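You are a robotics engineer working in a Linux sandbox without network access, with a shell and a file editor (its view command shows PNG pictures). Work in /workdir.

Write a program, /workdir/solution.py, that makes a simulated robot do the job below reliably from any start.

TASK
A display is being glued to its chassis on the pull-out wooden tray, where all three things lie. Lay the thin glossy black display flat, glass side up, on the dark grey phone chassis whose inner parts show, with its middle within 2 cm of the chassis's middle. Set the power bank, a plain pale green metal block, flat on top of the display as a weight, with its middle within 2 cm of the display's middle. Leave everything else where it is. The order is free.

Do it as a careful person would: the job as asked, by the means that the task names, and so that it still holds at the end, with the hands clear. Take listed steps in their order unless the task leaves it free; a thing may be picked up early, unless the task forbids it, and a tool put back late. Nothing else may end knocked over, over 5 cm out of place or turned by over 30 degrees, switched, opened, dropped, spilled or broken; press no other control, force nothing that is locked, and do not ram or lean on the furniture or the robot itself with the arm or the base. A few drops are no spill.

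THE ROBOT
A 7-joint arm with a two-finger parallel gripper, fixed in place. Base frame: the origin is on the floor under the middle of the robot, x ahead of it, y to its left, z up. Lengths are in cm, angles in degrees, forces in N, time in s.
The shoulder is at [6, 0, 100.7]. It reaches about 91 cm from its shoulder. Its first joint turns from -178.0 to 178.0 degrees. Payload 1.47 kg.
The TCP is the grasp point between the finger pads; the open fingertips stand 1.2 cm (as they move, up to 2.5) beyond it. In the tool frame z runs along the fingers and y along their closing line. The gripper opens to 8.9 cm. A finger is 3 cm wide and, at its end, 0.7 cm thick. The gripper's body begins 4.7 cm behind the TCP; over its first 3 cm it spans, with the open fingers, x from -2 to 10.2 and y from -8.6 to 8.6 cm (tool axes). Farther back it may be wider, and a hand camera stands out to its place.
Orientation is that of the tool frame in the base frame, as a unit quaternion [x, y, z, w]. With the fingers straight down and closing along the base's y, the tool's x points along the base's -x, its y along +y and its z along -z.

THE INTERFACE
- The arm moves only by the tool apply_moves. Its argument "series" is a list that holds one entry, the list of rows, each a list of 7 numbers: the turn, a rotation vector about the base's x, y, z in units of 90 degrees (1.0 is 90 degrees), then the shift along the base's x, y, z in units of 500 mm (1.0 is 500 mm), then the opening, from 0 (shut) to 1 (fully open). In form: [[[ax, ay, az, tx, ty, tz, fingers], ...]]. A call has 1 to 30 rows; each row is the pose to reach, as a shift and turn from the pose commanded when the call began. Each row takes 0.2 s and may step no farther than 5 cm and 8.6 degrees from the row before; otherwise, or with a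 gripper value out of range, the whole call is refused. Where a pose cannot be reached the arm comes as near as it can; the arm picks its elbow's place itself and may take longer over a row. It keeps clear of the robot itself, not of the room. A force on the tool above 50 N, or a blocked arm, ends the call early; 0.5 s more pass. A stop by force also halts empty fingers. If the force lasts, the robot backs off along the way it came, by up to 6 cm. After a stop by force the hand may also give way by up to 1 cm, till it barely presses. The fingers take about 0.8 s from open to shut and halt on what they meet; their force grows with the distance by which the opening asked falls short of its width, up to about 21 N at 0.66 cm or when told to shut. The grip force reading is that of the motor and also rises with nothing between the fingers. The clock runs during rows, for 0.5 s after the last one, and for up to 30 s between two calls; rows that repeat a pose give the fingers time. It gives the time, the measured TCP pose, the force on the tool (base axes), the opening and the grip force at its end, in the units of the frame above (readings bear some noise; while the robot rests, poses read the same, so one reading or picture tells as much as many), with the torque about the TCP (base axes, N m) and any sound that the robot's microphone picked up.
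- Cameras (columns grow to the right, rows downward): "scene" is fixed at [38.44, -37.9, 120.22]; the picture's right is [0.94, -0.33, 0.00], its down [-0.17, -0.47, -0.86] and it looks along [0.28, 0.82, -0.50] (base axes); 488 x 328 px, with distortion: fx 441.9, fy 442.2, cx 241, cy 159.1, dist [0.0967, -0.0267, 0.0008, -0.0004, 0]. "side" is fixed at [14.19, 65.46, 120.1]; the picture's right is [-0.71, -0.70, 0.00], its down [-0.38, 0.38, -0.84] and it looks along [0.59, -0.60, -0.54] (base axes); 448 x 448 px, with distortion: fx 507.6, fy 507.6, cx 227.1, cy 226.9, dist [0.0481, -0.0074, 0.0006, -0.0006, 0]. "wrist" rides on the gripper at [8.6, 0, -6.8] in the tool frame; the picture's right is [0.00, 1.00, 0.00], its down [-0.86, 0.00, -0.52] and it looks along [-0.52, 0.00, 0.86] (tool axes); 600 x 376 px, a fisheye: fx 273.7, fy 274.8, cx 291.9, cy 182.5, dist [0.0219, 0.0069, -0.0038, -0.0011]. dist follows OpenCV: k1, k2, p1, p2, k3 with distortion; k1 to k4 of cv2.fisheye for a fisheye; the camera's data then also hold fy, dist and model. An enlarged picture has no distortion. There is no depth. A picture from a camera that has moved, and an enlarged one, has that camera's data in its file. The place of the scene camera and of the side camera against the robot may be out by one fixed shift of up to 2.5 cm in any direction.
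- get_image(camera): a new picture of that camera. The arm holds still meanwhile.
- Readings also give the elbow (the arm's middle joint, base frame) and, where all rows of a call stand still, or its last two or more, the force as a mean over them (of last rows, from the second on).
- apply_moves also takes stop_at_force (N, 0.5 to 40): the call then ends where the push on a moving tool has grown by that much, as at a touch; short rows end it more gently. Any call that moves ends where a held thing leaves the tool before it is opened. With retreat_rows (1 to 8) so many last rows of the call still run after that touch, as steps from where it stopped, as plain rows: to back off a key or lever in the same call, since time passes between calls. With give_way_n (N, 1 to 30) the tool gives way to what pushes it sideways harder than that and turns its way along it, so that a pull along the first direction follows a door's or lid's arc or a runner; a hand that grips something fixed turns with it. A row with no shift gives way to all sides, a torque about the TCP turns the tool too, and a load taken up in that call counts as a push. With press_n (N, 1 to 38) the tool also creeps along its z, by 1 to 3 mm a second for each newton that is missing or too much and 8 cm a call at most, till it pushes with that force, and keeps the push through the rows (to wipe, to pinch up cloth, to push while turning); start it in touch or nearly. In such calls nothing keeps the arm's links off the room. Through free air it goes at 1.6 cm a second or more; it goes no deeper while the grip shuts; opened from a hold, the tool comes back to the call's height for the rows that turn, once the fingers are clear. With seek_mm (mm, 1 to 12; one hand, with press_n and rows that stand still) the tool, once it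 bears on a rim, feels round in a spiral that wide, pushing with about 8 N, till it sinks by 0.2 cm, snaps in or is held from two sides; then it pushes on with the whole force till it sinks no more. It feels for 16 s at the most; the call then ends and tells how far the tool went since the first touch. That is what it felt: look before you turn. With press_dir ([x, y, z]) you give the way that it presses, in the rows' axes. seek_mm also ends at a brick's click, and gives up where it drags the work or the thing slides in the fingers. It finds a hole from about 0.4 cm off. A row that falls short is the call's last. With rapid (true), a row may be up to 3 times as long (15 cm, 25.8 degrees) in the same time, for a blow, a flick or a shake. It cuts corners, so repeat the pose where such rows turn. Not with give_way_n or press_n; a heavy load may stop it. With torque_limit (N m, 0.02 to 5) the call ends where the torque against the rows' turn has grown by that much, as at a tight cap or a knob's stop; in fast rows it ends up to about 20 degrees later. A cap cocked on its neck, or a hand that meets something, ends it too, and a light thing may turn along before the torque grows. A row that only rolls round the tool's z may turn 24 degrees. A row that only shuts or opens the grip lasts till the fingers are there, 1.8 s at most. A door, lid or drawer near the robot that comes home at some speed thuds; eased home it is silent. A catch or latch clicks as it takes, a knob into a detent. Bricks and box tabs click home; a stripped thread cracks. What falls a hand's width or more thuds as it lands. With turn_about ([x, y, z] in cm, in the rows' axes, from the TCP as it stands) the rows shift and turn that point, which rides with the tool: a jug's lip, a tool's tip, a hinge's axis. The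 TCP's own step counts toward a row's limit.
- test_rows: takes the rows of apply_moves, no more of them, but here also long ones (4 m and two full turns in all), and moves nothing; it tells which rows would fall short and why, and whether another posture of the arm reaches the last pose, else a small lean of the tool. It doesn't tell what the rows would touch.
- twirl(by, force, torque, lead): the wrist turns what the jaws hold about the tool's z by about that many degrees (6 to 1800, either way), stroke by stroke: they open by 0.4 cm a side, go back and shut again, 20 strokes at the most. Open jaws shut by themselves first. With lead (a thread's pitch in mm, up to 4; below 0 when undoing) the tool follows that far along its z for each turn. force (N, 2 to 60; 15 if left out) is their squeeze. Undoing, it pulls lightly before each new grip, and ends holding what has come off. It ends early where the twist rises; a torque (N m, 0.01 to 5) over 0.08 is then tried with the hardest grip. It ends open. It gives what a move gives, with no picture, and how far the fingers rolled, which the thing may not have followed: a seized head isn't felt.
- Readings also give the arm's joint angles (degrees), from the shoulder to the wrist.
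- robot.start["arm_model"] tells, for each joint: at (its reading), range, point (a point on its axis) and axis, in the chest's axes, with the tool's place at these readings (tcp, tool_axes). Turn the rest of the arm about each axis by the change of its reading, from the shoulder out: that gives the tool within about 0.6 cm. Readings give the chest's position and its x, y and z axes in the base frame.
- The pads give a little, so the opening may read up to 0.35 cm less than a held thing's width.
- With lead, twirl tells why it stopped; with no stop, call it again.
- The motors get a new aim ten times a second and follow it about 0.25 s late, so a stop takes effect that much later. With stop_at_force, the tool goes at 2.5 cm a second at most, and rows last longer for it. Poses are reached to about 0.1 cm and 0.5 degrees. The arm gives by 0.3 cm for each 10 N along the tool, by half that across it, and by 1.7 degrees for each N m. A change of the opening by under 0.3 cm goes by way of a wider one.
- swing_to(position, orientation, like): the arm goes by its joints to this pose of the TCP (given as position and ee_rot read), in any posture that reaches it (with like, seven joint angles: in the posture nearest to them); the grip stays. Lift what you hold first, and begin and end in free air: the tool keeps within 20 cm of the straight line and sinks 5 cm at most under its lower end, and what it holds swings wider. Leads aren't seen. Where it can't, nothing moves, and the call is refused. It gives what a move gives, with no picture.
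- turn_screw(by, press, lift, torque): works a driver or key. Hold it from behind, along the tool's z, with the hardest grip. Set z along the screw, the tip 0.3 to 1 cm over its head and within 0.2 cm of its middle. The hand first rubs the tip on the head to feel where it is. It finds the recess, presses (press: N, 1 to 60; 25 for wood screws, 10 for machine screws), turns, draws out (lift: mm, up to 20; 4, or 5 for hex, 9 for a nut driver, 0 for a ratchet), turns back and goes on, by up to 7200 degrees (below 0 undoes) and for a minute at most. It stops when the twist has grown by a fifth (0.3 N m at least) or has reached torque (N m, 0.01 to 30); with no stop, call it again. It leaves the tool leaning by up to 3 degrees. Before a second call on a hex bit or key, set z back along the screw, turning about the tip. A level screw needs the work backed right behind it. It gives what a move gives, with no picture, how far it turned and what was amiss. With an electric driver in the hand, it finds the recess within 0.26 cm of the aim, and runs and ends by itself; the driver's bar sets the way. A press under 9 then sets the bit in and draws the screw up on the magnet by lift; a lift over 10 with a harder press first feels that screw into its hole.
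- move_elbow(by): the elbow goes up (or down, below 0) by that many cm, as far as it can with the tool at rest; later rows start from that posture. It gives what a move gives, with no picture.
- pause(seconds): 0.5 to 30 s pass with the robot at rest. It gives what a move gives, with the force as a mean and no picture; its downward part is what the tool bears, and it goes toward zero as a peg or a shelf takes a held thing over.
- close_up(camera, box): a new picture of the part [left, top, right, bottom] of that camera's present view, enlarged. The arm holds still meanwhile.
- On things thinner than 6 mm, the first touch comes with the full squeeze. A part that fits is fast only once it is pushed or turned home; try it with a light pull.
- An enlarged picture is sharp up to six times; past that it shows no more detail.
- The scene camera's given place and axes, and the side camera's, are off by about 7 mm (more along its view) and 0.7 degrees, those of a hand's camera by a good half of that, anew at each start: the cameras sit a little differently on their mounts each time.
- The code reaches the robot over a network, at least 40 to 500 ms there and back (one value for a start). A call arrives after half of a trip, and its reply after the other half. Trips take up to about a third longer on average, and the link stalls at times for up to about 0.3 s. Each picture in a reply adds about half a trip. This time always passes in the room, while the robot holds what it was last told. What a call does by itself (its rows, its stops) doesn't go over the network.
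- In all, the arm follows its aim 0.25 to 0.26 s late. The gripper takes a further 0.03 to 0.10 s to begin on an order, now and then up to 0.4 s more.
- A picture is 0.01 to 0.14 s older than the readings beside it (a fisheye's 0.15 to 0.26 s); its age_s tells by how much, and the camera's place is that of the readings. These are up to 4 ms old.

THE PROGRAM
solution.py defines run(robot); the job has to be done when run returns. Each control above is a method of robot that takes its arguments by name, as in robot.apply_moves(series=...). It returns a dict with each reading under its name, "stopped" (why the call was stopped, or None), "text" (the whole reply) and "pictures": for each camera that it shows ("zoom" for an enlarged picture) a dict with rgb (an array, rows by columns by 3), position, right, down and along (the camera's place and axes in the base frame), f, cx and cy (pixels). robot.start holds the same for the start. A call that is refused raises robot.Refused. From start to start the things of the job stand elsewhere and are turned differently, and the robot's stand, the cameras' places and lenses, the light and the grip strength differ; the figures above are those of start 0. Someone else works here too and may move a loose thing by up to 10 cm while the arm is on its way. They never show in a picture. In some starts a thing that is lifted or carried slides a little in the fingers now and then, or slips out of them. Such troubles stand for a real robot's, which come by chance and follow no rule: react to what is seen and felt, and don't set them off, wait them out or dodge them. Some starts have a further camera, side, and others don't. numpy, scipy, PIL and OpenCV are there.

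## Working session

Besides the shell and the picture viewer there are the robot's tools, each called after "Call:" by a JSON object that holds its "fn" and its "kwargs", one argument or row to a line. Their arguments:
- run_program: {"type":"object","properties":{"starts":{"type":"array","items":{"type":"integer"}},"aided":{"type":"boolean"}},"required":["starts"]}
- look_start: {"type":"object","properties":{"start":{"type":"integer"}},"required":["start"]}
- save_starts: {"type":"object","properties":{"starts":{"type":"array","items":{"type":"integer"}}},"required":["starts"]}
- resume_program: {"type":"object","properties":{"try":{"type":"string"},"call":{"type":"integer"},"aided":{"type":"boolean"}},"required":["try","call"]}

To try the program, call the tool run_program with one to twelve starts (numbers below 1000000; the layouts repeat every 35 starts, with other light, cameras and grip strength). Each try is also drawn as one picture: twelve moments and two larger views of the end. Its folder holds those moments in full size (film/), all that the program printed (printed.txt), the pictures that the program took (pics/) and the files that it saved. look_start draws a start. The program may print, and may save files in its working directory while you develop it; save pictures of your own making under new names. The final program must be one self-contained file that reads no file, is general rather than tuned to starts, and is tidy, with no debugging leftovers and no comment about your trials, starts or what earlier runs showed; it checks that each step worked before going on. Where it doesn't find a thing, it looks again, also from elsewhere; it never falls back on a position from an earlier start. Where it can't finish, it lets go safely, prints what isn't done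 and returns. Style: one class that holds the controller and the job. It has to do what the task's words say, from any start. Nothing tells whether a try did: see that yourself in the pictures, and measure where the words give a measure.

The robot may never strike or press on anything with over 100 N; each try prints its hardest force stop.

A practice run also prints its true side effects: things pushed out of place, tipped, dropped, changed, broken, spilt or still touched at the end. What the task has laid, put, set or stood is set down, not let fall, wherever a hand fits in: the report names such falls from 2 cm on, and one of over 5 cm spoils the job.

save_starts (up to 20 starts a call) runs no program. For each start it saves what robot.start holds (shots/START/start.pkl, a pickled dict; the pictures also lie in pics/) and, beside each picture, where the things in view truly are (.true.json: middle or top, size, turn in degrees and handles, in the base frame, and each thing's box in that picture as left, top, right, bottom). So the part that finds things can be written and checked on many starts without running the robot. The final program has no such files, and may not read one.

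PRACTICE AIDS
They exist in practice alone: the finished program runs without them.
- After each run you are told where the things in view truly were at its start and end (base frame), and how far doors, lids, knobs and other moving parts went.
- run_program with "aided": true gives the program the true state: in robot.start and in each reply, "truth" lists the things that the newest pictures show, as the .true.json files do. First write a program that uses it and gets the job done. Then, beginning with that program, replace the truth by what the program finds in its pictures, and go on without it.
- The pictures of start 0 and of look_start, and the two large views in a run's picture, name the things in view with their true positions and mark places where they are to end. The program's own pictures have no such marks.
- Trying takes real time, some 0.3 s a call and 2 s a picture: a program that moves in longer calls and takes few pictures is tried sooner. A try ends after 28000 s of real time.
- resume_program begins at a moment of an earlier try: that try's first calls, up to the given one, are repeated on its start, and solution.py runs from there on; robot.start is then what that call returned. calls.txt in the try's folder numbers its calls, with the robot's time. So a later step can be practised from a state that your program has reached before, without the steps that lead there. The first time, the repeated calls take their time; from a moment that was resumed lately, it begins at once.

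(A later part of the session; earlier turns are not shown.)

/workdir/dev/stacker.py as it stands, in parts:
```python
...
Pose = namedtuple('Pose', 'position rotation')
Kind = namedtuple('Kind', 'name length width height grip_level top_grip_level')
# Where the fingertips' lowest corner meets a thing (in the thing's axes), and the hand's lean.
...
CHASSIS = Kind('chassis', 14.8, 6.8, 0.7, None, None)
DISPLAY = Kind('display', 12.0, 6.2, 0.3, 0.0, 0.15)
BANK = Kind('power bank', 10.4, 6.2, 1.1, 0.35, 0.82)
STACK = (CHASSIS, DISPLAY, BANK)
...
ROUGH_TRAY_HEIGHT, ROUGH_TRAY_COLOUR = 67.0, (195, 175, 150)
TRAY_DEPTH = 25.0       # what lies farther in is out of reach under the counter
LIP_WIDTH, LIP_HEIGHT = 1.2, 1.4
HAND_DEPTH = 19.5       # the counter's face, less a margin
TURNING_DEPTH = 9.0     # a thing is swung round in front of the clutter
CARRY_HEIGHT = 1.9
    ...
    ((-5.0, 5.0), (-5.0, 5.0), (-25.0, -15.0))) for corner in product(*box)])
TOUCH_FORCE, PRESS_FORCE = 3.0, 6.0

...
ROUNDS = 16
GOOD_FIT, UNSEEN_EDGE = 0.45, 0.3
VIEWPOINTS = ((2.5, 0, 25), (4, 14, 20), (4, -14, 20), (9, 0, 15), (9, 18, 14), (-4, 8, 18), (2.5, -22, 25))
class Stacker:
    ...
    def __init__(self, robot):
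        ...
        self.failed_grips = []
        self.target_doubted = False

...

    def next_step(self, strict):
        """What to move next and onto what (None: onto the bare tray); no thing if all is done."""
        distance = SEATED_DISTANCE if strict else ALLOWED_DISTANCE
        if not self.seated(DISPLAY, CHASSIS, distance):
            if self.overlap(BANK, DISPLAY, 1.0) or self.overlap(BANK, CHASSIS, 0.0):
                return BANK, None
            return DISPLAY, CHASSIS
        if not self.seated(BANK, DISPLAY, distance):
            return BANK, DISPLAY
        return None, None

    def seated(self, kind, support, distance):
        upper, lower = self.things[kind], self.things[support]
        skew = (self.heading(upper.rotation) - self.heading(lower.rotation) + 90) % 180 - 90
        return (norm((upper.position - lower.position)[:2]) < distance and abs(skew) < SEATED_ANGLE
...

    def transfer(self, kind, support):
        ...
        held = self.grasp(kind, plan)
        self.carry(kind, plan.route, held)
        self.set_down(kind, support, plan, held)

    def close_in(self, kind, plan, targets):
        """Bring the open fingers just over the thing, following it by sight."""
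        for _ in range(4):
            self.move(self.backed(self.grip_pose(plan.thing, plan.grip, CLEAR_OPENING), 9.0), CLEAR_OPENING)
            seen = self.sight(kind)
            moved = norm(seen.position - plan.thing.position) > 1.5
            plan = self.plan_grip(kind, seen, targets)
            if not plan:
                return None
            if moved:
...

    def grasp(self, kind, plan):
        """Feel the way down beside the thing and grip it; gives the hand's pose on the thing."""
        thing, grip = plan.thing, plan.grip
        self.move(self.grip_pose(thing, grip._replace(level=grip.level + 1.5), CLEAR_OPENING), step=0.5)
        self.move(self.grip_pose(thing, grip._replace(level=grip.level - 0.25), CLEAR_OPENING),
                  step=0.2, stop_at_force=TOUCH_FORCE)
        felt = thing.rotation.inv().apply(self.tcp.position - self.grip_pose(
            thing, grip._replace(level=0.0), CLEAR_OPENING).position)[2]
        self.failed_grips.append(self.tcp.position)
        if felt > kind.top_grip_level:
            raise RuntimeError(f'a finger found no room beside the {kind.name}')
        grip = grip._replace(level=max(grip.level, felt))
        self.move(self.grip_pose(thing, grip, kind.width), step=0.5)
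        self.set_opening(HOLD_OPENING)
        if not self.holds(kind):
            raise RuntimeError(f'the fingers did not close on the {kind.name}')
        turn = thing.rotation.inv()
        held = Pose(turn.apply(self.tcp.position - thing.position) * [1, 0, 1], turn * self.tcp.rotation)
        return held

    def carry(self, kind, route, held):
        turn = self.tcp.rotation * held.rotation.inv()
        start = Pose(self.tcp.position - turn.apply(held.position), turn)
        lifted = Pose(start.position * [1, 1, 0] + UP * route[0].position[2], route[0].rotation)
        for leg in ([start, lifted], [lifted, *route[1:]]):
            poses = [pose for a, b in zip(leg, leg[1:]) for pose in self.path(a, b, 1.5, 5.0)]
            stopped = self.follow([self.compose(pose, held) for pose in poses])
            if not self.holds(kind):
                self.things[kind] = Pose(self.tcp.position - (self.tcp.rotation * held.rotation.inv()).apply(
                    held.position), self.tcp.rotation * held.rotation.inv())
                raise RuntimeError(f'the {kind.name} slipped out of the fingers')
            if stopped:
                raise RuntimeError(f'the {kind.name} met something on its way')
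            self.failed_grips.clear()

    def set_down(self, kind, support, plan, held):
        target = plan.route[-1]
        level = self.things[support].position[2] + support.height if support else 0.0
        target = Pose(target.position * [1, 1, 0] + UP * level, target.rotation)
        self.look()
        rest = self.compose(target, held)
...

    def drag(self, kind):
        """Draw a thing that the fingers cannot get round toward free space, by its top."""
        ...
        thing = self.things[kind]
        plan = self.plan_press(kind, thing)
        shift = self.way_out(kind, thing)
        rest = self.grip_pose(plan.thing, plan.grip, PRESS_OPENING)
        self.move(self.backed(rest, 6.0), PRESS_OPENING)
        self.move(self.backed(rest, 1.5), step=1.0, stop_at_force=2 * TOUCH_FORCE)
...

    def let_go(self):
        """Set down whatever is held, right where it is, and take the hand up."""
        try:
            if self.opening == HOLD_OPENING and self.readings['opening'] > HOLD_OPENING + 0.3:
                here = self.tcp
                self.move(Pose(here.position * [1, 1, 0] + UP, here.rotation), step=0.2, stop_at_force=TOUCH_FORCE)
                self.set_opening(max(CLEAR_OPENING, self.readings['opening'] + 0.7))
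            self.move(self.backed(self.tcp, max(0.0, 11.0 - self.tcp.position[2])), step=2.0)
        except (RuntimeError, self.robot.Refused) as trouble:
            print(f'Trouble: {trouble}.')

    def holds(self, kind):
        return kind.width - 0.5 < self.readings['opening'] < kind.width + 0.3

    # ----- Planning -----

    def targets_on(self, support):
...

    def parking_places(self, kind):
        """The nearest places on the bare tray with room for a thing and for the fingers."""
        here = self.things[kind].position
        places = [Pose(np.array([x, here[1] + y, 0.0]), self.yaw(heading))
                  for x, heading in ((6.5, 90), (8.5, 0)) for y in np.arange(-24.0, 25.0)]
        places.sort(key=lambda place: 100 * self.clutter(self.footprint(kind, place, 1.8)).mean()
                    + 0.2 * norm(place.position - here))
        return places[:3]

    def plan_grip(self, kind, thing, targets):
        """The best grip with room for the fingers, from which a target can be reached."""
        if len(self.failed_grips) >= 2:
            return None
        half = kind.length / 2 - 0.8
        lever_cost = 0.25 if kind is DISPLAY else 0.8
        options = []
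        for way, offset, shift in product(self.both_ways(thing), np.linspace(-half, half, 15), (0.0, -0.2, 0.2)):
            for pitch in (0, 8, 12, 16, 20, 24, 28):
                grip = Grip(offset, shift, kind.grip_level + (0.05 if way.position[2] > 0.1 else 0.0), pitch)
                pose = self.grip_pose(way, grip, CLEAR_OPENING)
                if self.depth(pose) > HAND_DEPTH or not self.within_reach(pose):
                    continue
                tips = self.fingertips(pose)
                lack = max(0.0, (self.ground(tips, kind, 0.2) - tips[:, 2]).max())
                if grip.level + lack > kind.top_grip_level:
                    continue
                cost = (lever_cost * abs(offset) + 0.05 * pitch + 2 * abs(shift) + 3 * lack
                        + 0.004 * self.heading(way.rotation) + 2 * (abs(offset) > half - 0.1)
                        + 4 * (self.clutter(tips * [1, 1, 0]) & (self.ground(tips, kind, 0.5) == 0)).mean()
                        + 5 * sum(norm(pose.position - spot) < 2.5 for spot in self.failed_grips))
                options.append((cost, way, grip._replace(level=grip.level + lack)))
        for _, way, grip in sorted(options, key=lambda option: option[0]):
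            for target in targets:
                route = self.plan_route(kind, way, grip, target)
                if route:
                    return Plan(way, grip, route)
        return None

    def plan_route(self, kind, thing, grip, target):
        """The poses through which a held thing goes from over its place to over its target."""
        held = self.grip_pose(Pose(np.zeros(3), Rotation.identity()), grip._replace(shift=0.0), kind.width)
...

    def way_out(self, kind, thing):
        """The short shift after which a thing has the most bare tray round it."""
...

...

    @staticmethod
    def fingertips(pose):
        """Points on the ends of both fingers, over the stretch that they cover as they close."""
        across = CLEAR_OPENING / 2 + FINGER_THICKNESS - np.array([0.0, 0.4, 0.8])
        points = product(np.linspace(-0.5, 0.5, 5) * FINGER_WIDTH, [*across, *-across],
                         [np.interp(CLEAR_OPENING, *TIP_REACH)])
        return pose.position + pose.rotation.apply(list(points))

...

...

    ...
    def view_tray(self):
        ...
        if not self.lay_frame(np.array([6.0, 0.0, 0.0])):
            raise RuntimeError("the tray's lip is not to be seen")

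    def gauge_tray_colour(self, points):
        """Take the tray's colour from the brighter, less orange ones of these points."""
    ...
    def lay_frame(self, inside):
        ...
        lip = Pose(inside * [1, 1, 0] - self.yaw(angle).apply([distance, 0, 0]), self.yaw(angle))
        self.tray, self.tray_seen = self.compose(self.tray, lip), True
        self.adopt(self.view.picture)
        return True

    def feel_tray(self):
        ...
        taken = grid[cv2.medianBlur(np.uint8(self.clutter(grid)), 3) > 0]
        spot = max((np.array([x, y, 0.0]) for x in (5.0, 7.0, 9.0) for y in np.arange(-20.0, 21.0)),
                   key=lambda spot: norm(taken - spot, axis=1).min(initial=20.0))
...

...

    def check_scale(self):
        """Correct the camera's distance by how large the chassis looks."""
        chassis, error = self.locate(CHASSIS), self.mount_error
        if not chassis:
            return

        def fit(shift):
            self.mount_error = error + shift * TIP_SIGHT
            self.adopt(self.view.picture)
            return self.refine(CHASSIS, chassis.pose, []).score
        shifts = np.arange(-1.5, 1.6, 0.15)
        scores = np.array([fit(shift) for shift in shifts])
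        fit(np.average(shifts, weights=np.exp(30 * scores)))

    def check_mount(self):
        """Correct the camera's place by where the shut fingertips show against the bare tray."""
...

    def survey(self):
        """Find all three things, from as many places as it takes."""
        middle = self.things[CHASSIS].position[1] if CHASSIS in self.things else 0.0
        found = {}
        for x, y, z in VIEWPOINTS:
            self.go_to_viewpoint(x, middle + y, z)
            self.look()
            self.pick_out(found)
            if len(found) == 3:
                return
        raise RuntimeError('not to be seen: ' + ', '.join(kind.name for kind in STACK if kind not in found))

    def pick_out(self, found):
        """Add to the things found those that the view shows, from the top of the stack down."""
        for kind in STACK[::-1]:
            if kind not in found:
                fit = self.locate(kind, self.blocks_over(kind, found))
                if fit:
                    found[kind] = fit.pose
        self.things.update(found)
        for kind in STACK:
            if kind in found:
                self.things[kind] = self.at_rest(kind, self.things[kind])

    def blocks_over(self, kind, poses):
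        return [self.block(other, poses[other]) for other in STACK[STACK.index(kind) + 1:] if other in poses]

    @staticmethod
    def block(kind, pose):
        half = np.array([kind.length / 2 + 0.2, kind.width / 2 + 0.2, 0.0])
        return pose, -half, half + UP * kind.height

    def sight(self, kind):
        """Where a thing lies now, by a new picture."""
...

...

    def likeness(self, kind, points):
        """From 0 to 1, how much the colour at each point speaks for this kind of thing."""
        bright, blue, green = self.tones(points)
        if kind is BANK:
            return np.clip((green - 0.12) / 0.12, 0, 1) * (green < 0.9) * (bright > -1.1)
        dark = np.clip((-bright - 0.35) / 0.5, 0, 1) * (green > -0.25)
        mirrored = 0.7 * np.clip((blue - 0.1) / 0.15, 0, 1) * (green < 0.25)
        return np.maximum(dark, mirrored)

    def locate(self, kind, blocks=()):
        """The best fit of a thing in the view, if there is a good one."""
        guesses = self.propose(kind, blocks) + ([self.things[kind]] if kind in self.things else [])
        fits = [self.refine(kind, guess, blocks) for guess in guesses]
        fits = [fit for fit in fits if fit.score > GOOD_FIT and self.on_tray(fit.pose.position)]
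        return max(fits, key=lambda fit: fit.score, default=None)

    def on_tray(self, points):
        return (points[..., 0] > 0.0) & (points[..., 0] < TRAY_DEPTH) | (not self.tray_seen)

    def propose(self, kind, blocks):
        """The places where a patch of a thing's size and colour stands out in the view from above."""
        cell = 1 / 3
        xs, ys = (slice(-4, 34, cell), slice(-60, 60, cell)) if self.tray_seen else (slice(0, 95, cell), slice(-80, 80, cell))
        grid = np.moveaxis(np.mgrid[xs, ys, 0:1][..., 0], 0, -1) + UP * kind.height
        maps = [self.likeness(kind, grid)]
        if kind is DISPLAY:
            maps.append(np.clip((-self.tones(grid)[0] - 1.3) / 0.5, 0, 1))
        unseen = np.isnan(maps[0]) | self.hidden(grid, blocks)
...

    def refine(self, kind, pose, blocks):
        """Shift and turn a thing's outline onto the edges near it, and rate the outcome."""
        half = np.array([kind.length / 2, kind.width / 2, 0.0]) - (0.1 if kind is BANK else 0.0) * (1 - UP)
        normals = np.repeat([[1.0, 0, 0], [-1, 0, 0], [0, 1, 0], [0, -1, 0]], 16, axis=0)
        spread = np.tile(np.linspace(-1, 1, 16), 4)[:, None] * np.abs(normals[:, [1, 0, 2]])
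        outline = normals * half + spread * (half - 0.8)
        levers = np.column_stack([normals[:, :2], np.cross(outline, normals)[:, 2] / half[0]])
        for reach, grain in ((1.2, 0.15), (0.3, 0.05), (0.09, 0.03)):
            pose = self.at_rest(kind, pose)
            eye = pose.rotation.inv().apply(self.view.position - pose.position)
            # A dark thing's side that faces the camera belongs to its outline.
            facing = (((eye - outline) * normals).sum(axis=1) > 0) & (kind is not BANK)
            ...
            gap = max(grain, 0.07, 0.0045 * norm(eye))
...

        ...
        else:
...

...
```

```bash
cd /workdir/dev; cat > data.py <<'E'
from off import *
import os
def logs(pats):
    for pat in pats:
        for f in sorted(glob.glob(f'/workdir/runs/{pat}/log.pkl')): yield f.split('/')[-2],pickle.load(open(f,'rb'))
def views(log,tags=('survey','sight'),mount=None):
    for e in log:
        if e['tag'] in tags:
            s=from_log(e); s.mount_error=e['mount'] if mount is None else mount; s.adopt(e['picture']); T={}
            for k in STACK: s.things[k]=T[k]=true(s,k,e['truth'][NAMES[k]])
            yield e,s,T
E
cat > t_stats.py <<'E'
from data import *
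from scipy.optimize import least_squares
np.set_printoptions(precision=2,suppress=True,linewidth=200)
for name,log in logs(['008_*']):
    st={k:[] for k in STACK}; tray=[]; obs=[]
    for e,s,T in views(log):
        pts=np.mgrid[1:12:12j,-20:20:41j,0:1].reshape(3,-1).T; t=np.array(s.tones(pts)).T; ok=~s.hidden(pts)&np.isfinite(t[:,0])
        for k in STACK: ok&=~s.covers(k,T[k],pts,1.0)
        if ok.sum()>50: tray.append(np.median(t[ok],0))
        for k in STACK:
            if NAMES[k] not in e['fresh']: continue
            bl=s.blocks_over(k,T); p=s.footprint(k,T[k],-.5)+UP*k.height; t=np.array(s.tones(p)).T; ok=~s.hidden(p,bl)&np.isfinite(t[:,0])
            if ok.mean()>.6: st[k].append(t[ok])
    print(name,'mount',log[-1]['mount'],'tray',np.exp(log[-1]['tray_colour']).round(),'drift',np.min(tray,0),np.max(tray,0))
    for k in STACK:
        a=np.vstack(st[k]); print('    ',k.name[:4],'bright',np.percentile(a[:,0],[2,25,50,75,98]),'blue',np.percentile(a[:,1],[2,50,98]),'green',np.percentile(a[:,2],[2,25,50,98]))
E
python t_stats.py
```

```text
008_start0 mount [ 0.44  0.3  -0.33] tray [195. 173. 144.] drift [-0.23 -0.05 -0.01] [0.09 0.   0.  ]
     chas bright [-1.38 -1.06 -0.94 -0.78 -0.28] blue [-0.24  0.16  0.27] green [-0.05  0.07  0.09  0.12]
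     disp bright [-2.52 -1.88 -1.68 -1.45 -1.22] blue [-0.24  0.12  0.51] green [-0.23  0.02  0.05  0.18]
     powe bright [-0.7  -0.43 -0.34 -0.23 -0.11] blue [0.33 0.43 0.48] green [0.21 0.3  0.32 0.35]
008_start11 mount [ 0.17 -0.18 -0.46] tray [177. 157. 134.] drift [-0.03 -0.   -0.  ] [0.09 0.03 0.01]
     chas bright [-1.37 -1.04 -0.89 -0.71 -0.34] blue [-0.2   0.15  0.27] green [-0.04  0.08  0.09  0.13]
     disp bright [-2.47 -1.66 -1.43 -1.23 -0.35] blue [-0.14  0.2   0.54] green [-0.09  0.08  0.1   0.25]
     powe bright [-0.74 -0.35 -0.22 -0.11  0.06] blue [0.16 0.47 0.51] green [0.11 0.32 0.33 0.36]
008_start12 mount [0.17 0.06 0.37] tray [189. 169. 149.] drift [-0.15 -0.05 -0.01] [ 0.09 -0.01 -0.  ]
     chas bright [-1.21 -0.97 -0.82 -0.75 -0.16] blue [-0.24  0.13  0.26] green [-0.04  0.08  0.09  0.12]
     disp bright [-2.46 -1.9  -1.4  -1.09 -0.24] blue [-0.29  0.2   0.59] green [-0.17  0.05  0.1   0.27]
     powe bright [-0.56 -0.33 -0.22 -0.14 -0.02] blue [0.31 0.44 0.48] green [0.22 0.31 0.32 0.35]
008_start14 mount [-0.03  0.45 -0.3 ] tray [198. 179. 156.] drift [-0.12 -0.02 -0.01] [ 0.06 -0.01 -0.  ]
     chas bright [-1.18 -0.9  -0.8  -0.62 -0.06] blue [-0.22  0.15  0.28] green [-0.04  0.08  0.09  0.12]
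     disp bright [-2.38 -1.92 -1.58 -1.21  0.02] blue [-0.37  0.2   0.57] green [-0.27  0.01  0.05  0.23]
     powe bright [-0.57 -0.32 -0.18 -0.07  0.05] blue [0.21 0.43 0.47] green [0.15 0.3  0.31 0.35]
008_start18 mount [ 0.34  0.15 -0.63] tray [206. 181. 153.] drift [-0.11 -0.07 -0.01] [ 0.04 -0.04 -0.  ]
     chas bright [-1.24 -0.94 -0.84 -0.7  -0.16] blue [-0.16  0.1   0.21] green [-0.02  0.07  0.08  0.11]
     disp bright [-2.54 -1.82 -1.55 -1.28 -0.26] blue [-0.44  0.15  0.51] green [-0.22  0.05  0.09  0.23]
     powe bright [-0.61 -0.37 -0.26 -0.16 -0.02] blue [0.26 0.41 0.44] green [0.19 0.31 0.32 0.35]
008_start4 mount [-0.04  0.57  0.59] tray [204. 178. 150.] drift [-0.18 -0.04 -0.  ] [0.05 0.   0.  ]
     chas bright [-1.35 -1.08 -0.95 -0.86 -0.33] blue [-0.21  0.15  0.27] green [-0.02  0.08  0.09  0.12]
     disp bright [-2.53 -2.04 -1.47 -1.16 -0.54] blue [-0.22  0.17  0.61] green [-0.18  0.06  0.09  0.25]
     powe bright [-0.6  -0.36 -0.27 -0.19 -0.08] blue [0.19 0.44 0.49] green [0.15 0.31 0.33 0.35]
008_start7 mount [0.36 0.42 0.26] tray [190. 167. 140.] drift [-0.06 -0.02 -0.  ] [0.31 0.05 0.01]
     chas bright [-1.01 -0.79 -0.68 -0.5   0.  ] blue [-0.15  0.2   0.28] green [-0.03  0.09  0.1   0.13]
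     disp bright [-2.5  -1.57 -1.38 -1.17  0.01] blue [-0.1   0.2   0.59] green [-0.09  0.08  0.1   0.23]
     powe bright [-0.56 -0.24 -0.13 -0.04  0.1 ] blue [0.31 0.46 0.5 ] green [0.2  0.31 0.33 0.36]
```

```bash
cd /workdir/dev; python - <<'E'
s=open('stacker.py').read()
def between(a,b,new):
    global s
    i=s.index(a); j=s.index(b,i); s=s[:i]+new+s[j:]
def rep(a,b):
    global s
    assert s.count(a)==1,(a,s.count(a)); s=s.replace(a,b)
rep("Kind = namedtuple('Kind', 'name length width height grip_level top_grip_level')",
    "# The fingertips go beside a thing down to low_grip over its underside, and must get below high_grip.\nKind = namedtuple('Kind', 'name length width height low_grip high_grip')")
rep("0.3, 0.0, 0.15)","0.3, -0.2, 0.17)"); rep("1.1, 0.35, 0.82)","1.1, 0.55, 0.9)")
rep("TRAY_DEPTH = 25.0       # what lies farther in is out of reach under the counter","TRAY_DEPTH = 25.0       # what lies farther in is out of reach under the counter\nTRAY_HALF_WIDTH = 31.5")
rep("TURNING_DEPTH = 9.0     # a thing is swung round in front of the clutter","TURNING_DEPTHS = (9.0, 13.0)    # a thing is swung round in front of the clutter")
rep("TOUCH_FORCE, PRESS","TIP_CLEARANCE = 0.16    # the fingertips come forward as they close\nTOUCH_FORCE, PRESS")
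rep("GOOD_FIT, UNSEEN_EDGE = 0.45, 0.3","GOOD_FIT, UNSEEN_EDGE, EXPECTED_BONUS = 0.52, 0.48, 0.15")
rep("self.target_doubted = False","self.turned_back = 0")
between("    def next_step(","    def seated(",'''    def next_step(self, strict):
        """What to move next and onto what (None: onto the bare tray); no thing if all is done."""
        distance = SEATED_DISTANCE if strict else ALLOWED_DISTANCE
        if DISPLAY not in self.things:
            return BANK, None
        if not self.seated(DISPLAY, CHASSIS, distance):
            if self.overlap(BANK, DISPLAY, -0.3) or self.overlap(BANK, CHASSIS, -0.3):
                return BANK, None
            return DISPLAY, CHASSIS
        if not self.seated(BANK, DISPLAY, distance):
            return BANK, DISPLAY
        return None, None

''')
rep("""        self.carry(kind, plan.route, held)
        self.set_down(kind, support, plan, held)
""","""        self.carry(kind, plan.route, held)
        if support and self.turned_back < 2 and not self.chassis_stays(kind, held):
            self.turned_back += 1
            self.carry(kind, plan.route[::-1], held)
            self.set_down(kind, plan.thing, held)
            raise RuntimeError('the chassis is no longer where it was')
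        end = plan.route[-1]
        rest = Pose(end.position * [1, 1, 0] + UP * targets[0].position[2], end.rotation)
        if self.set_down(kind, rest, held) < -0.2 and support:
            del self.things[support]
            raise RuntimeError(f'the {support.name} was not felt under the {kind.name}')
""")
between("    def grasp(","    def drag(",'''    def grasp(self, kind, plan):
        """Feel the way down beside the thing and grip it; gives the hand's pose on the thing."""
        def at_level(level):
            return self.grip_pose(plan.thing, plan.grip._replace(level=level), CLEAR_OPENING)
        self.move(at_level(kind.height + 0.9), step=0.5)
        self.move(at_level(plan.grip.level - 0.35), step=0.2, stop_at_force=TOUCH_FORCE)
        felt = (self.tcp.position - at_level(0.0).position) @ plan.thing.rotation.apply(UP)
        self.failed_grips.append(self.tcp.position)
        if felt > kind.high_grip:
            raise RuntimeError(f'a finger found no room beside the {kind.name}')
        self.move(at_level(max(plan.grip.level, felt + 0.03)), step=0.5)
        self.set_opening(HOLD_OPENING)
        if not self.holds(kind):
            raise RuntimeError(f'the fingers did not close on the {kind.name}')
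        held = self.compose(self.inverse(plan.thing), self.tcp)
        return Pose(held.position * [1, 0, 1], held.rotation)

    def carry(self, kind, route, held):
        """Lift the held thing, see that it came along, and take it low over the tray along the route."""
        start = self.compose(self.tcp, self.inverse(held))
        lifted = Pose(start.position * [1, 1, 0] + UP * route[0].position[2], route[0].rotation)
        for leg in ([start, lifted], [lifted, *route[1:]]):
            stopped = self.follow([self.compose(pose, held) for before, after in zip(leg, leg[1:])
                                   for pose in self.path(before, after, 1.5, 5.0)])
            self.things[kind] = self.compose(self.tcp, self.inverse(held))
            if not self.holds(kind):
                raise RuntimeError(f'the {kind.name} slipped out of the fingers')
            if stopped:
                raise RuntimeError(f'the {kind.name} met something on its way')
        self.failed_grips.clear()

    def chassis_stays(self, kind, held):
        """Whether what shows of the chassis past the held thing is where it was."""
        self.look()
        fit = self.locate(CHASSIS, [self.block(kind, self.things[kind], 0.4)])
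        return bool(fit) and norm(fit.pose.position - self.things[CHASSIS].position) < 1.2

    def set_down(self, kind, rest, held):
        """Lower the held thing till it bears and let go; gives how far over the expected level that was."""
        hand = self.compose(rest, held)
        for height, step in ((0.7, 0.4), (-1.3, 0.15)):
            if self.move(Pose(hand.position + UP * height, hand.rotation), step=step, stop_at_force=TOUCH_FORCE):
                break
        else:
            raise RuntimeError(f'the {kind.name} found nothing to rest on')
        self.things[kind] = rest
        if not self.holds(kind):
            raise RuntimeError(f'the {kind.name} slipped out of the fingers')
        over = self.tcp.position[2] - hand.position[2]
        self.set_opening(CLEAR_OPENING)
        self.move(Pose(self.tcp.position + UP * 8.0, self.tcp.rotation), step=2.0)
        return over

''')
between("    def let_go(","    def holds(",'''    def let_go(self):
        """Set down whatever is held, right where it is, open the fingers and take the hand up."""
        try:
            if self.opening == HOLD_OPENING:
                if self.readings['opening'] > HOLD_OPENING + 0.3:
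                    self.move(Pose(self.tcp.position * [1, 1, 0] + UP, self.tcp.rotation),
                              step=0.2, stop_at_force=TOUCH_FORCE)
                opening = max(CLEAR_OPENING, self.readings['opening'] + 0.7)
                self.set_opening(opening)
                if self.readings['stopped']:
                    self.set_opening(opening)
            self.move(self.backed(self.tcp, max(0.0, 11.0 - self.tcp.position[2])), step=2.0)
        except (RuntimeError, self.robot.Refused) as trouble:
            print(f'Trouble: {trouble}.')

''')
between("    def parking_places(","    def way_out(",'''    def parking_places(self, kind):
        """The nearest places on the bare tray with room for a thing and for the fingers."""
        here = self.things[kind].position
        places = [Pose(np.array([x, y, 0.0]), self.yaw(heading))
                  for x, heading in ((5.5, 90), (7.5, 0)) for y in np.arange(-26.0, 27.0)]
        places.sort(key=lambda place: 100 * self.clutter(self.footprint(kind, place, 1.8)).mean()
                    + 0.2 * norm(place.position - here))
        return places[:3]

    def plan_grip(self, kind, thing, targets):
        """The best grip with room for the fingers, from which a target can be reached."""
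        if len(self.failed_grips) >= 2:
            return None
        last = kind.length / 2 - (0.55 if kind is DISPLAY else 1.8)
        options = []
        for way, offset, shift, pitch in product(self.both_ways(thing), np.linspace(-last, last, 15),
                                                 (0.0, -0.2, 0.2), PITCHES):
            grip = Grip(offset, shift, 0.0, pitch)
            pose = self.grip_pose(way, grip, CLEAR_OPENING)
            if self.depth(pose) > HAND_DEPTH or not self.within_reach(pose):
                continue
            tips = self.fingertips(pose)
            floor = (self.ground(tips, kind, 0.15) - tips[:, 2]).max()
            if floor > kind.high_grip - 0.05:
                continue
            grip = grip._replace(level=max(kind.low_grip, floor + TIP_CLEARANCE))
            unknown = self.clutter(tips * [1, 1, 0]) & (self.ground(tips, None, 0.3) == 0)
            cost = ((0.25 if kind is DISPLAY else 0.8) * abs(offset) + 0.05 * pitch + 3 * abs(shift) + 3 * grip.level
                    + 0.004 * self.heading(way.rotation) + 4 * unknown.mean()
                    + 5 * sum(norm(pose.position - spot) < 2.5 for spot in self.failed_grips))
            options.append((cost, way, grip))
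        for _, way, grip in sorted(options, key=lambda option: option[0]):
            for target in targets:
                route = self.plan_route(kind, way, grip, target)
                if route:
                    return Plan(way, grip, route)
        return None

    def plan_route(self, kind, thing, grip, target):
        """The poses through which a held thing goes from over its place to over its target."""
        held = self.grip_pose(Pose(np.zeros(3), Rotation.identity()), grip._replace(shift=0.0), CLEAR_OPENING)
        tips = self.fingertips(self.compose(target, held))
        from_lip = min(tips[:, 0].min() - 0.15, self.footprint(kind, target, 0.2)[:, 0].min())
        height = UP * max(CARRY_HEIGHT, thing.position[2] + 0.9)
        end = Pose(target.position * [1, 1, 0] + [np.clip(-from_lip, 0.0, 1.0), 0, 0] + height, target.rotation)
        if self.depth(self.compose(end, held)) > HAND_DEPTH or not self.within_reach(self.compose(end, held)):
            return None
        start = Pose(thing.position * [1, 1, 0] + height, self.yaw(self.heading(thing.rotation)))
        for depth, turn_at in product(TURNING_DEPTHS, (14.0, 7.0, 0.0)):
            drawn = np.minimum(start.position, [depth, np.inf, np.inf])
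            spot = end.position + (drawn - end.position) * turn_at / max(norm(drawn - end.position), turn_at, 1e-6)
            route = [start, Pose(drawn, start.rotation), Pose(spot, start.rotation), Pose(spot, end.rotation), end]
            if all(self.within_reach(self.compose(pose, held))
                   for before, after in zip(route, route[1:]) for pose in self.path(before, after, 10.0, 25.0)):
                return route
        return None

    def plan_press(self, kind, thing):
        """A pose with both fingertips on top of a thing, as near its middle as the hand gets."""
        way = self.alike(thing, Pose(thing.position, Rotation.identity()))
        for offset, pitch in product(np.arange(0.0, kind.length / 2 - 0.4, 0.5), PITCHES):
            spot = self.compose(way, Pose(np.array([-offset, 0.0, 0.0]), Rotation.identity()))
            hand = Pose(spot.position, spot.rotation * self.yaw(-self.heading(way.rotation)))
            pose = self.grip_pose(hand, Grip(0.0, 0.0, kind.height, pitch), PRESS_OPENING)
            if self.depth(pose) < HAND_DEPTH and self.within_reach(pose):
                return pose
        raise RuntimeError(f'the {kind.name} is out of reach')

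''')
rep("""        plan = self.plan_press(kind, thing)
        shift = self.way_out(kind, thing)
        rest = self.grip_pose(plan.thing, plan.grip, PRESS_OPENING)
""","""        rest, shift = self.plan_press(kind, thing), self.way_out(kind, thing)
""")
rep("np.array([0.0, 0.4, 0.8])","np.array([0.0, 0.4, 0.8, 1.1])")
rep("TIP_CLEARANCE = 0.16 ","PITCHES = (0, 8, 12, 16, 20, 24, 28)\nTIP_CLEARANCE = 0.16 ")
rep("""    @staticmethod
    def backed(""","""    @staticmethod
    def inverse(pose):
        return Pose(-pose.rotation.inv().apply(pose.position), pose.rotation.inv())

    @staticmethod
    def backed(""")
rep("""        self.tray, self.tray_seen = self.compose(self.tray, lip), True
        self.adopt(self.view.picture)
        return True
""","""        self.set_frame(self.compose(self.tray, lip))
        return True

    def centre_frame(self):
        \"\"\"Shift the frame along the lip to the middle of the lip's length.\"\"\"
        along = np.arange(-55.0, 55.0, 0.5)
        wood = [np.clip(-self.tones(np.stack(np.broadcast_arrays(x, along, LIP_HEIGHT), -1))[1] / 0.35, 0, 1)
                for x in (-0.6, 0.6)]
        width = np.ones(round(4 * TRAY_HALF_WIDTH))
        middle = along[np.convolve(np.nan_to_num(wood[0] - wood[1]), width, 'same').argmax()]
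        self.set_frame(self.compose(self.tray, Pose(np.array([0.0, middle, 0.0]), Rotation.identity())))

    def set_frame(self, frame):
        self.tray, self.tray_seen = frame, True
        self.adopt(self.view.picture)
""")
rep("""            raise RuntimeError("the tray's lip is not to be seen")
""","""            raise RuntimeError("the tray's lip is not to be seen")
        self.centre_frame()
""")
rep("np.arange(-20.0, 21.0)),","np.arange(-24.0, 25.0)),")
between("    def survey(self):","    def sight(self, kind):",'''    def survey(self):
        """Find the three things, from as many places as it takes; the display may lie hidden under the bank."""
        found = {}
        for viewpoint in VIEWPOINTS:
            self.go_to_viewpoint(*viewpoint)
            self.look()
            self.pick_out(found)
            if len(found) == len(STACK):
                return
        self.things = {kind: self.things[kind] for kind in found}
        if BANK not in found or CHASSIS not in found or not self.overlap(BANK, CHASSIS, 0.0):
            raise RuntimeError('not to be seen: ' + ', '.join(kind.name for kind in STACK if kind not in found))

    def pick_out(self, found):
        """Add what the view shows to the things found. Each may hide or bear another, so it is gone over twice."""
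        wanted = [kind for kind in STACK if kind not in found]
        for kind in [kind for kind in (BANK, CHASSIS, DISPLAY, CHASSIS, BANK) if kind in wanted]:
            fit = self.locate(kind, self.blocks_over(kind, found))
            if fit:
                found[kind] = self.things[kind] = fit.pose

    def blocks_over(self, kind, poses):
        return [self.block(other, poses[other], 0.15) for other in STACK[STACK.index(kind) + 1:] if other in poses]

    @staticmethod
    def block(kind, pose, margin):
        half = np.array([kind.length / 2 + margin, kind.width / 2 + margin, 0.0])
        return pose, -half, half + UP * kind.height

''')
between("    def likeness(","    def propose(",'''    def likeness(self, kind, points):
        """From 0 to 1, how much the colour at each point speaks for this kind of thing."""
        bright, blue, green = self.tones(points)
        if kind is BANK:
            return np.clip((green + blue - 0.42) / 0.25, 0, 1) * (green < 0.6) * (bright > -1.0)
        dark = np.clip((-bright - 0.3) / 0.4, 0, 1) * (np.abs(green) < 0.35)
        mirrored = 0.7 * np.clip((blue - 0.1) / 0.15, 0, 1) * (green < 0.25)
        return np.maximum(dark, mirrored)

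    def locate(self, kind, blocks=()):
        """The best fit of a thing in the view, if there is a good one; where it is expected, less will do."""
        expected = [self.things[kind]] if kind in self.things else []
        fits = []
        for guess in expected + self.propose(kind, blocks):
            fit = self.refine(kind, guess, blocks)
            if any(norm((fit.pose.position - pose.position)[:2]) < 0.8 for pose in expected) and fit.visible > 0.1:
                fit = fit._replace(score=fit.score + EXPECTED_BONUS)
            if fit.score > GOOD_FIT and self.on_tray(fit.pose.position):
                fits.append(fit)
        return max(fits, key=lambda fit: fit.score, default=None)

    def on_tray(self, points):
        within = (points[..., 0] > 0) & (points[..., 0] < TRAY_DEPTH) & (np.abs(points[..., 1]) < TRAY_HALF_WIDTH)
        return within | (not self.tray_seen)

''')
rep("slice(-60, 60, cell)","slice(-42, 42, cell)")
rep("np.clip((-self.tones(grid)[0] - 1.3) / 0.5, 0, 1)","np.clip((-self.tones(grid)[0] - 0.9) / 0.4, 0, 1)")
between("    def refine(","def run(robot)",'''    def refine(self, kind, pose, blocks):
        """Shift and turn a thing's outline onto the edges near it, and rate the outcome."""
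        half = np.array([kind.length / 2, kind.width / 2, 0.0]) - EDGE_INSET * (1 - UP)
        normals = np.repeat([[1.0, 0, 0], [-1, 0, 0], [0, 1, 0], [0, -1, 0]], 20, axis=0)
        outline = normals * half + np.tile(np.linspace(-1, 1, 20), 4)[:, None] * np.abs(normals[:, [1, 0, 2]]) * (half - 0.7)
        levers = np.cross(outline, normals)[:, 2] / half[0]
        for grain in (0.1, 0.035):
            pose = self.at_rest(kind, pose)
            steps, slack = np.arange(-12, 13), np.arange(-round(0.14 / grain), round(0.14 / grain) + 1)
            contrast, seen = self.edge_profiles(kind, pose, outline, normals, np.arange(-30, 31) * grain, blocks)
            # By turn, side and outward shift: how well that side of the outline lies on an edge.
            picks = 30 + np.rint(np.outer(steps, levers)).astype(int)[..., None] + np.arange(-16, 17)
            picks = np.arange(len(outline))[:, None], picks
            sides = np.log(0.02 + np.where(seen, contrast, UNSEEN_EDGE)[picks].reshape(len(steps), 4, 20, -1).mean(axis=2))
            # By turn, axis and shift: the same for two opposite sides, with some slack in the size.
            pairs = (sides[:, 0::2, 16 + slack[:, None] + steps] + sides[:, 1::2, 16 + slack[:, None] - steps]
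                     - 0.4 * grain * np.abs(slack)[:, None]).max(axis=2) - 0.02 * grain * np.abs(steps)
            totals = pairs.max(axis=2).sum(axis=1) - 0.02 * grain * np.abs(steps)
            turn = totals.argmax()
            shift = np.append(steps[pairs[turn].argmax(axis=1)] * grain, 0.0)
            pose = self.compose(pose, Pose(shift, Rotation.from_rotvec(UP * steps[turn] * grain / half[0])))
        face = self.footprint(kind, pose, -0.4) + UP * kind.height
        alike, bright = self.likeness(kind, face), self.tones(face)[0]
        shown = np.isfinite(bright) & ~self.hidden(face, blocks)
        score = np.exp(totals[turn] / 4) * min(1.0, (alike[shown].sum() + 10) / (0.75 * shown.sum() + 10))
        if kind is DISPLAY:
            score *= min(1.0, ((bright[shown] < -1.0).sum() + 10) / (0.3 * shown.sum() + 10))
        return Fit(pose, score, (~self.hidden(pose.position + pose.rotation.apply(outline), blocks)
                                 & np.isfinite(contrast[:, 30])).mean())

    def edge_profiles(self, kind, pose, outline, normals, offsets, blocks):
        """How much like the thing's edge the view looks at these offsets from each point of its outline."""
        eye = self.compose(self.inverse(pose), Pose(self.view.position, pose.rotation)).position
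        # A dark thing's side that faces the camera belongs to its outline.
        facing = (((eye - outline) * normals).sum(axis=1) > 0) & (kind is not BANK)
        edge = outline + UP * kind.height * np.where(facing, 0.15, 1.0)[:, None]
        gap = max(offsets[1] - offsets[0], 0.08, 0.0045 * norm(eye))
        inner, outer = (pose.position + (edge[:, None] + normals[:, None] * (offsets + side * gap)[:, None])
                        @ pose.rotation.as_matrix().T for side in (-1, 1))
        bright, blue, green = np.subtract(self.tones(inner), self.tones(outer))
        step = {BANK: 1.5 * (green + blue), CHASSIS: -bright, DISPLAY: np.hypot(bright, 1.5 * blue)}[kind]
        step = np.maximum(step - 0.05, 0)
        seen = np.isfinite(step) & ~self.hidden(inner, blocks) & ~self.hidden(outer, blocks)
        if kind is DISPLAY and CHASSIS in self.things:
            # The chassis's own outline says nothing about the display.
            chassis = self.things[CHASSIS]
            seen &= ~(self.hidden(inner, [self.block(CHASSIS, chassis, 0.05)])
                      & ~self.hidden(outer, [self.block(CHASSIS, chassis, -0.15)]))
        return step / np.hypot(step, 0.3), seen


''')
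rep("GOOD_FIT, UNSEEN_EDGE,","EDGE_INSET = 0.07       # rounded edges make things look a little smaller\nGOOD_FIT, UNSEEN_EDGE,")
between("    def check_scale(","    def check_mount(",'''    def check_scale(self):
        """Correct the camera's distance by how large the chassis looks."""
        chassis, error = self.locate(CHASSIS), self.mount_error
        if not chassis:
            return

        def fit(shift):
            self.mount_error = error + shift * TIP_SIGHT
            self.adopt(self.view.picture)
            return self.refine(CHASSIS, chassis.pose, []).score
        shifts = np.arange(-1.8, 1.9, 0.2)
        scores = np.array([fit(shift) for shift in shifts])
        fit(np.average(shifts, weights=np.exp(30 * scores)))

''')
open('stacker.py','w').write(s)
E
cat > t_bundle.py <<'E'
from data import *
from scipy.optimize import least_squares
np.set_printoptions(precision=2,suppress=True,linewidth=200)
normals=np.repeat([[1.0,0,0],[-1,0,0],[0,1,0],[0,-1,0]],20,axis=0)
ALL=[]
for name,log in logs(['008_*']):
    obs=[]
    for e,s,T in views(log):
        for k in STACK:
            if NAMES[k] not in e['fresh'] or (k is DISPLAY and T[k].position[2]>0) or e['truth'][NAMES[k]]['tilt']: continue
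            f=s.refine(k,T[k],s.blocks_over(k,T))
            if f.score<.7 or f.visible<.8 or norm(f.pose.position-T[k].position)>.9: continue
            half=np.array([k.length/2,k.width/2,0]); out=normals*half+np.tile(np.linspace(-1,1,20),4)[:,None]*np.abs(normals[:,[1,0,2]])*(half-.9)
            P=s.alike(f.pose,T[k]); off=np.arange(-30,31)*.0125; c,seen=s.edge_profiles(k,P,out,normals,off,s.blocks_over(k,T))
            c=np.nan_to_num(c*seen); c=(.3*c/np.sqrt(1-c*c)).reshape(4,20,-1).mean(1)
            eye=s.compose(s.inverse(P),Pose(s.view.position,P.rotation)).position
            for i in range(4):
                n=normals[20*i]; w=np.maximum(c[i]-.6*c[i].max(),0)
                if not w.sum(): continue
                o=(w*off).sum()/w.sum(); facing=((eye-n*half)@n>0); h=k.height*(.15 if facing and k is not BANK else 1)
                pt=P.position+P.rotation.apply(n*half+n*o+UP*h); hand=s.tcp
                obs.append((hand,hand.rotation.inv().apply(s.view.position-hand.position)-e['mount'],hand.rotation.inv().apply(pt-s.view.position),T[k],n,half@np.abs(n),h,STACK.index(k)*4+(i//2)*2+int(facing)))
    ALL.append((name,obs,log[-1]['mount']))
def res(x):
    r=[]
    for j,(name,obs,_) in enumerate(ALL):
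        m=x[12+6*j:18+6*j]; R=Rotation.from_rotvec(m[3:],degrees=True)
        for hand,c,d,T,n,half,h,idx in obs:
            o=hand.position+hand.rotation.apply(c+m[:3]); d=hand.rotation.apply(R.apply(d)); p=o+d*(T.position[2]+h-o[2])/d[2]
            r.append(T.rotation.inv().apply(p-T.position)@n-half-x[idx])
        r+=list(m*.02)
    return np.array(r+list(x[:12]*.02))
o=least_squares(res,np.zeros(12+6*len(ALL)),loss='soft_l1',f_scale=.05,max_nfev=12)
print('insets [kind][ends far,ends facing,sides far,sides facing]',o.x[:12].reshape(3,4),'rms',np.median(np.abs(o.fun)).round(3))
for j,(name,obs,m) in enumerate(ALL): print(name,len(obs),o.x[12+6*j:18+6*j],'mine',m,'along',round((o.x[12+6*j:15+6*j]-m)@TIP_SIGHT,2))
E
python t_bundle.py
```

```text
insets [kind][ends far,ends facing,sides far,sides facing] [[ 0.03  0.02 -0.03  0.14]
 [-0.1  -0.13 -0.08 -0.25]
 [-0.13 -0.2  -0.16 -0.09]] rms 0.025
008_start0 36 [ 0.38  0.15 -0.54 -0.23  0.26 -0.14] mine [ 0.44  0.3  -0.33] along -0.12
008_start11 44 [ 0.13 -0.24 -0.52 -0.11 -0.55 -0.23] mine [ 0.17 -0.18 -0.46] along -0.02
008_start12 40 [ 0.24  0.02  0.17 -0.22 -0.22 -0.04] mine [0.17 0.06 0.37] along -0.2
008_start14 76 [ 0.06  0.21 -0.52 -0.16 -0.14 -0.22] mine [-0.03  0.45 -0.3 ] along -0.24
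008_start18 48 [ 0.37  0.06 -0.9  -0.36 -0.05 -0.47] mine [ 0.34  0.15 -0.63] along -0.23
008_start4 36 [ 0.03  0.55  0.52  0.15 -0.42  0.05] mine [-0.04  0.57  0.59] along -0.1
008_start7 140 [ 0.43  0.22  0.05 -0.48 -0.2  -0.21] mine [0.36 0.42 0.26] along -0.21
```

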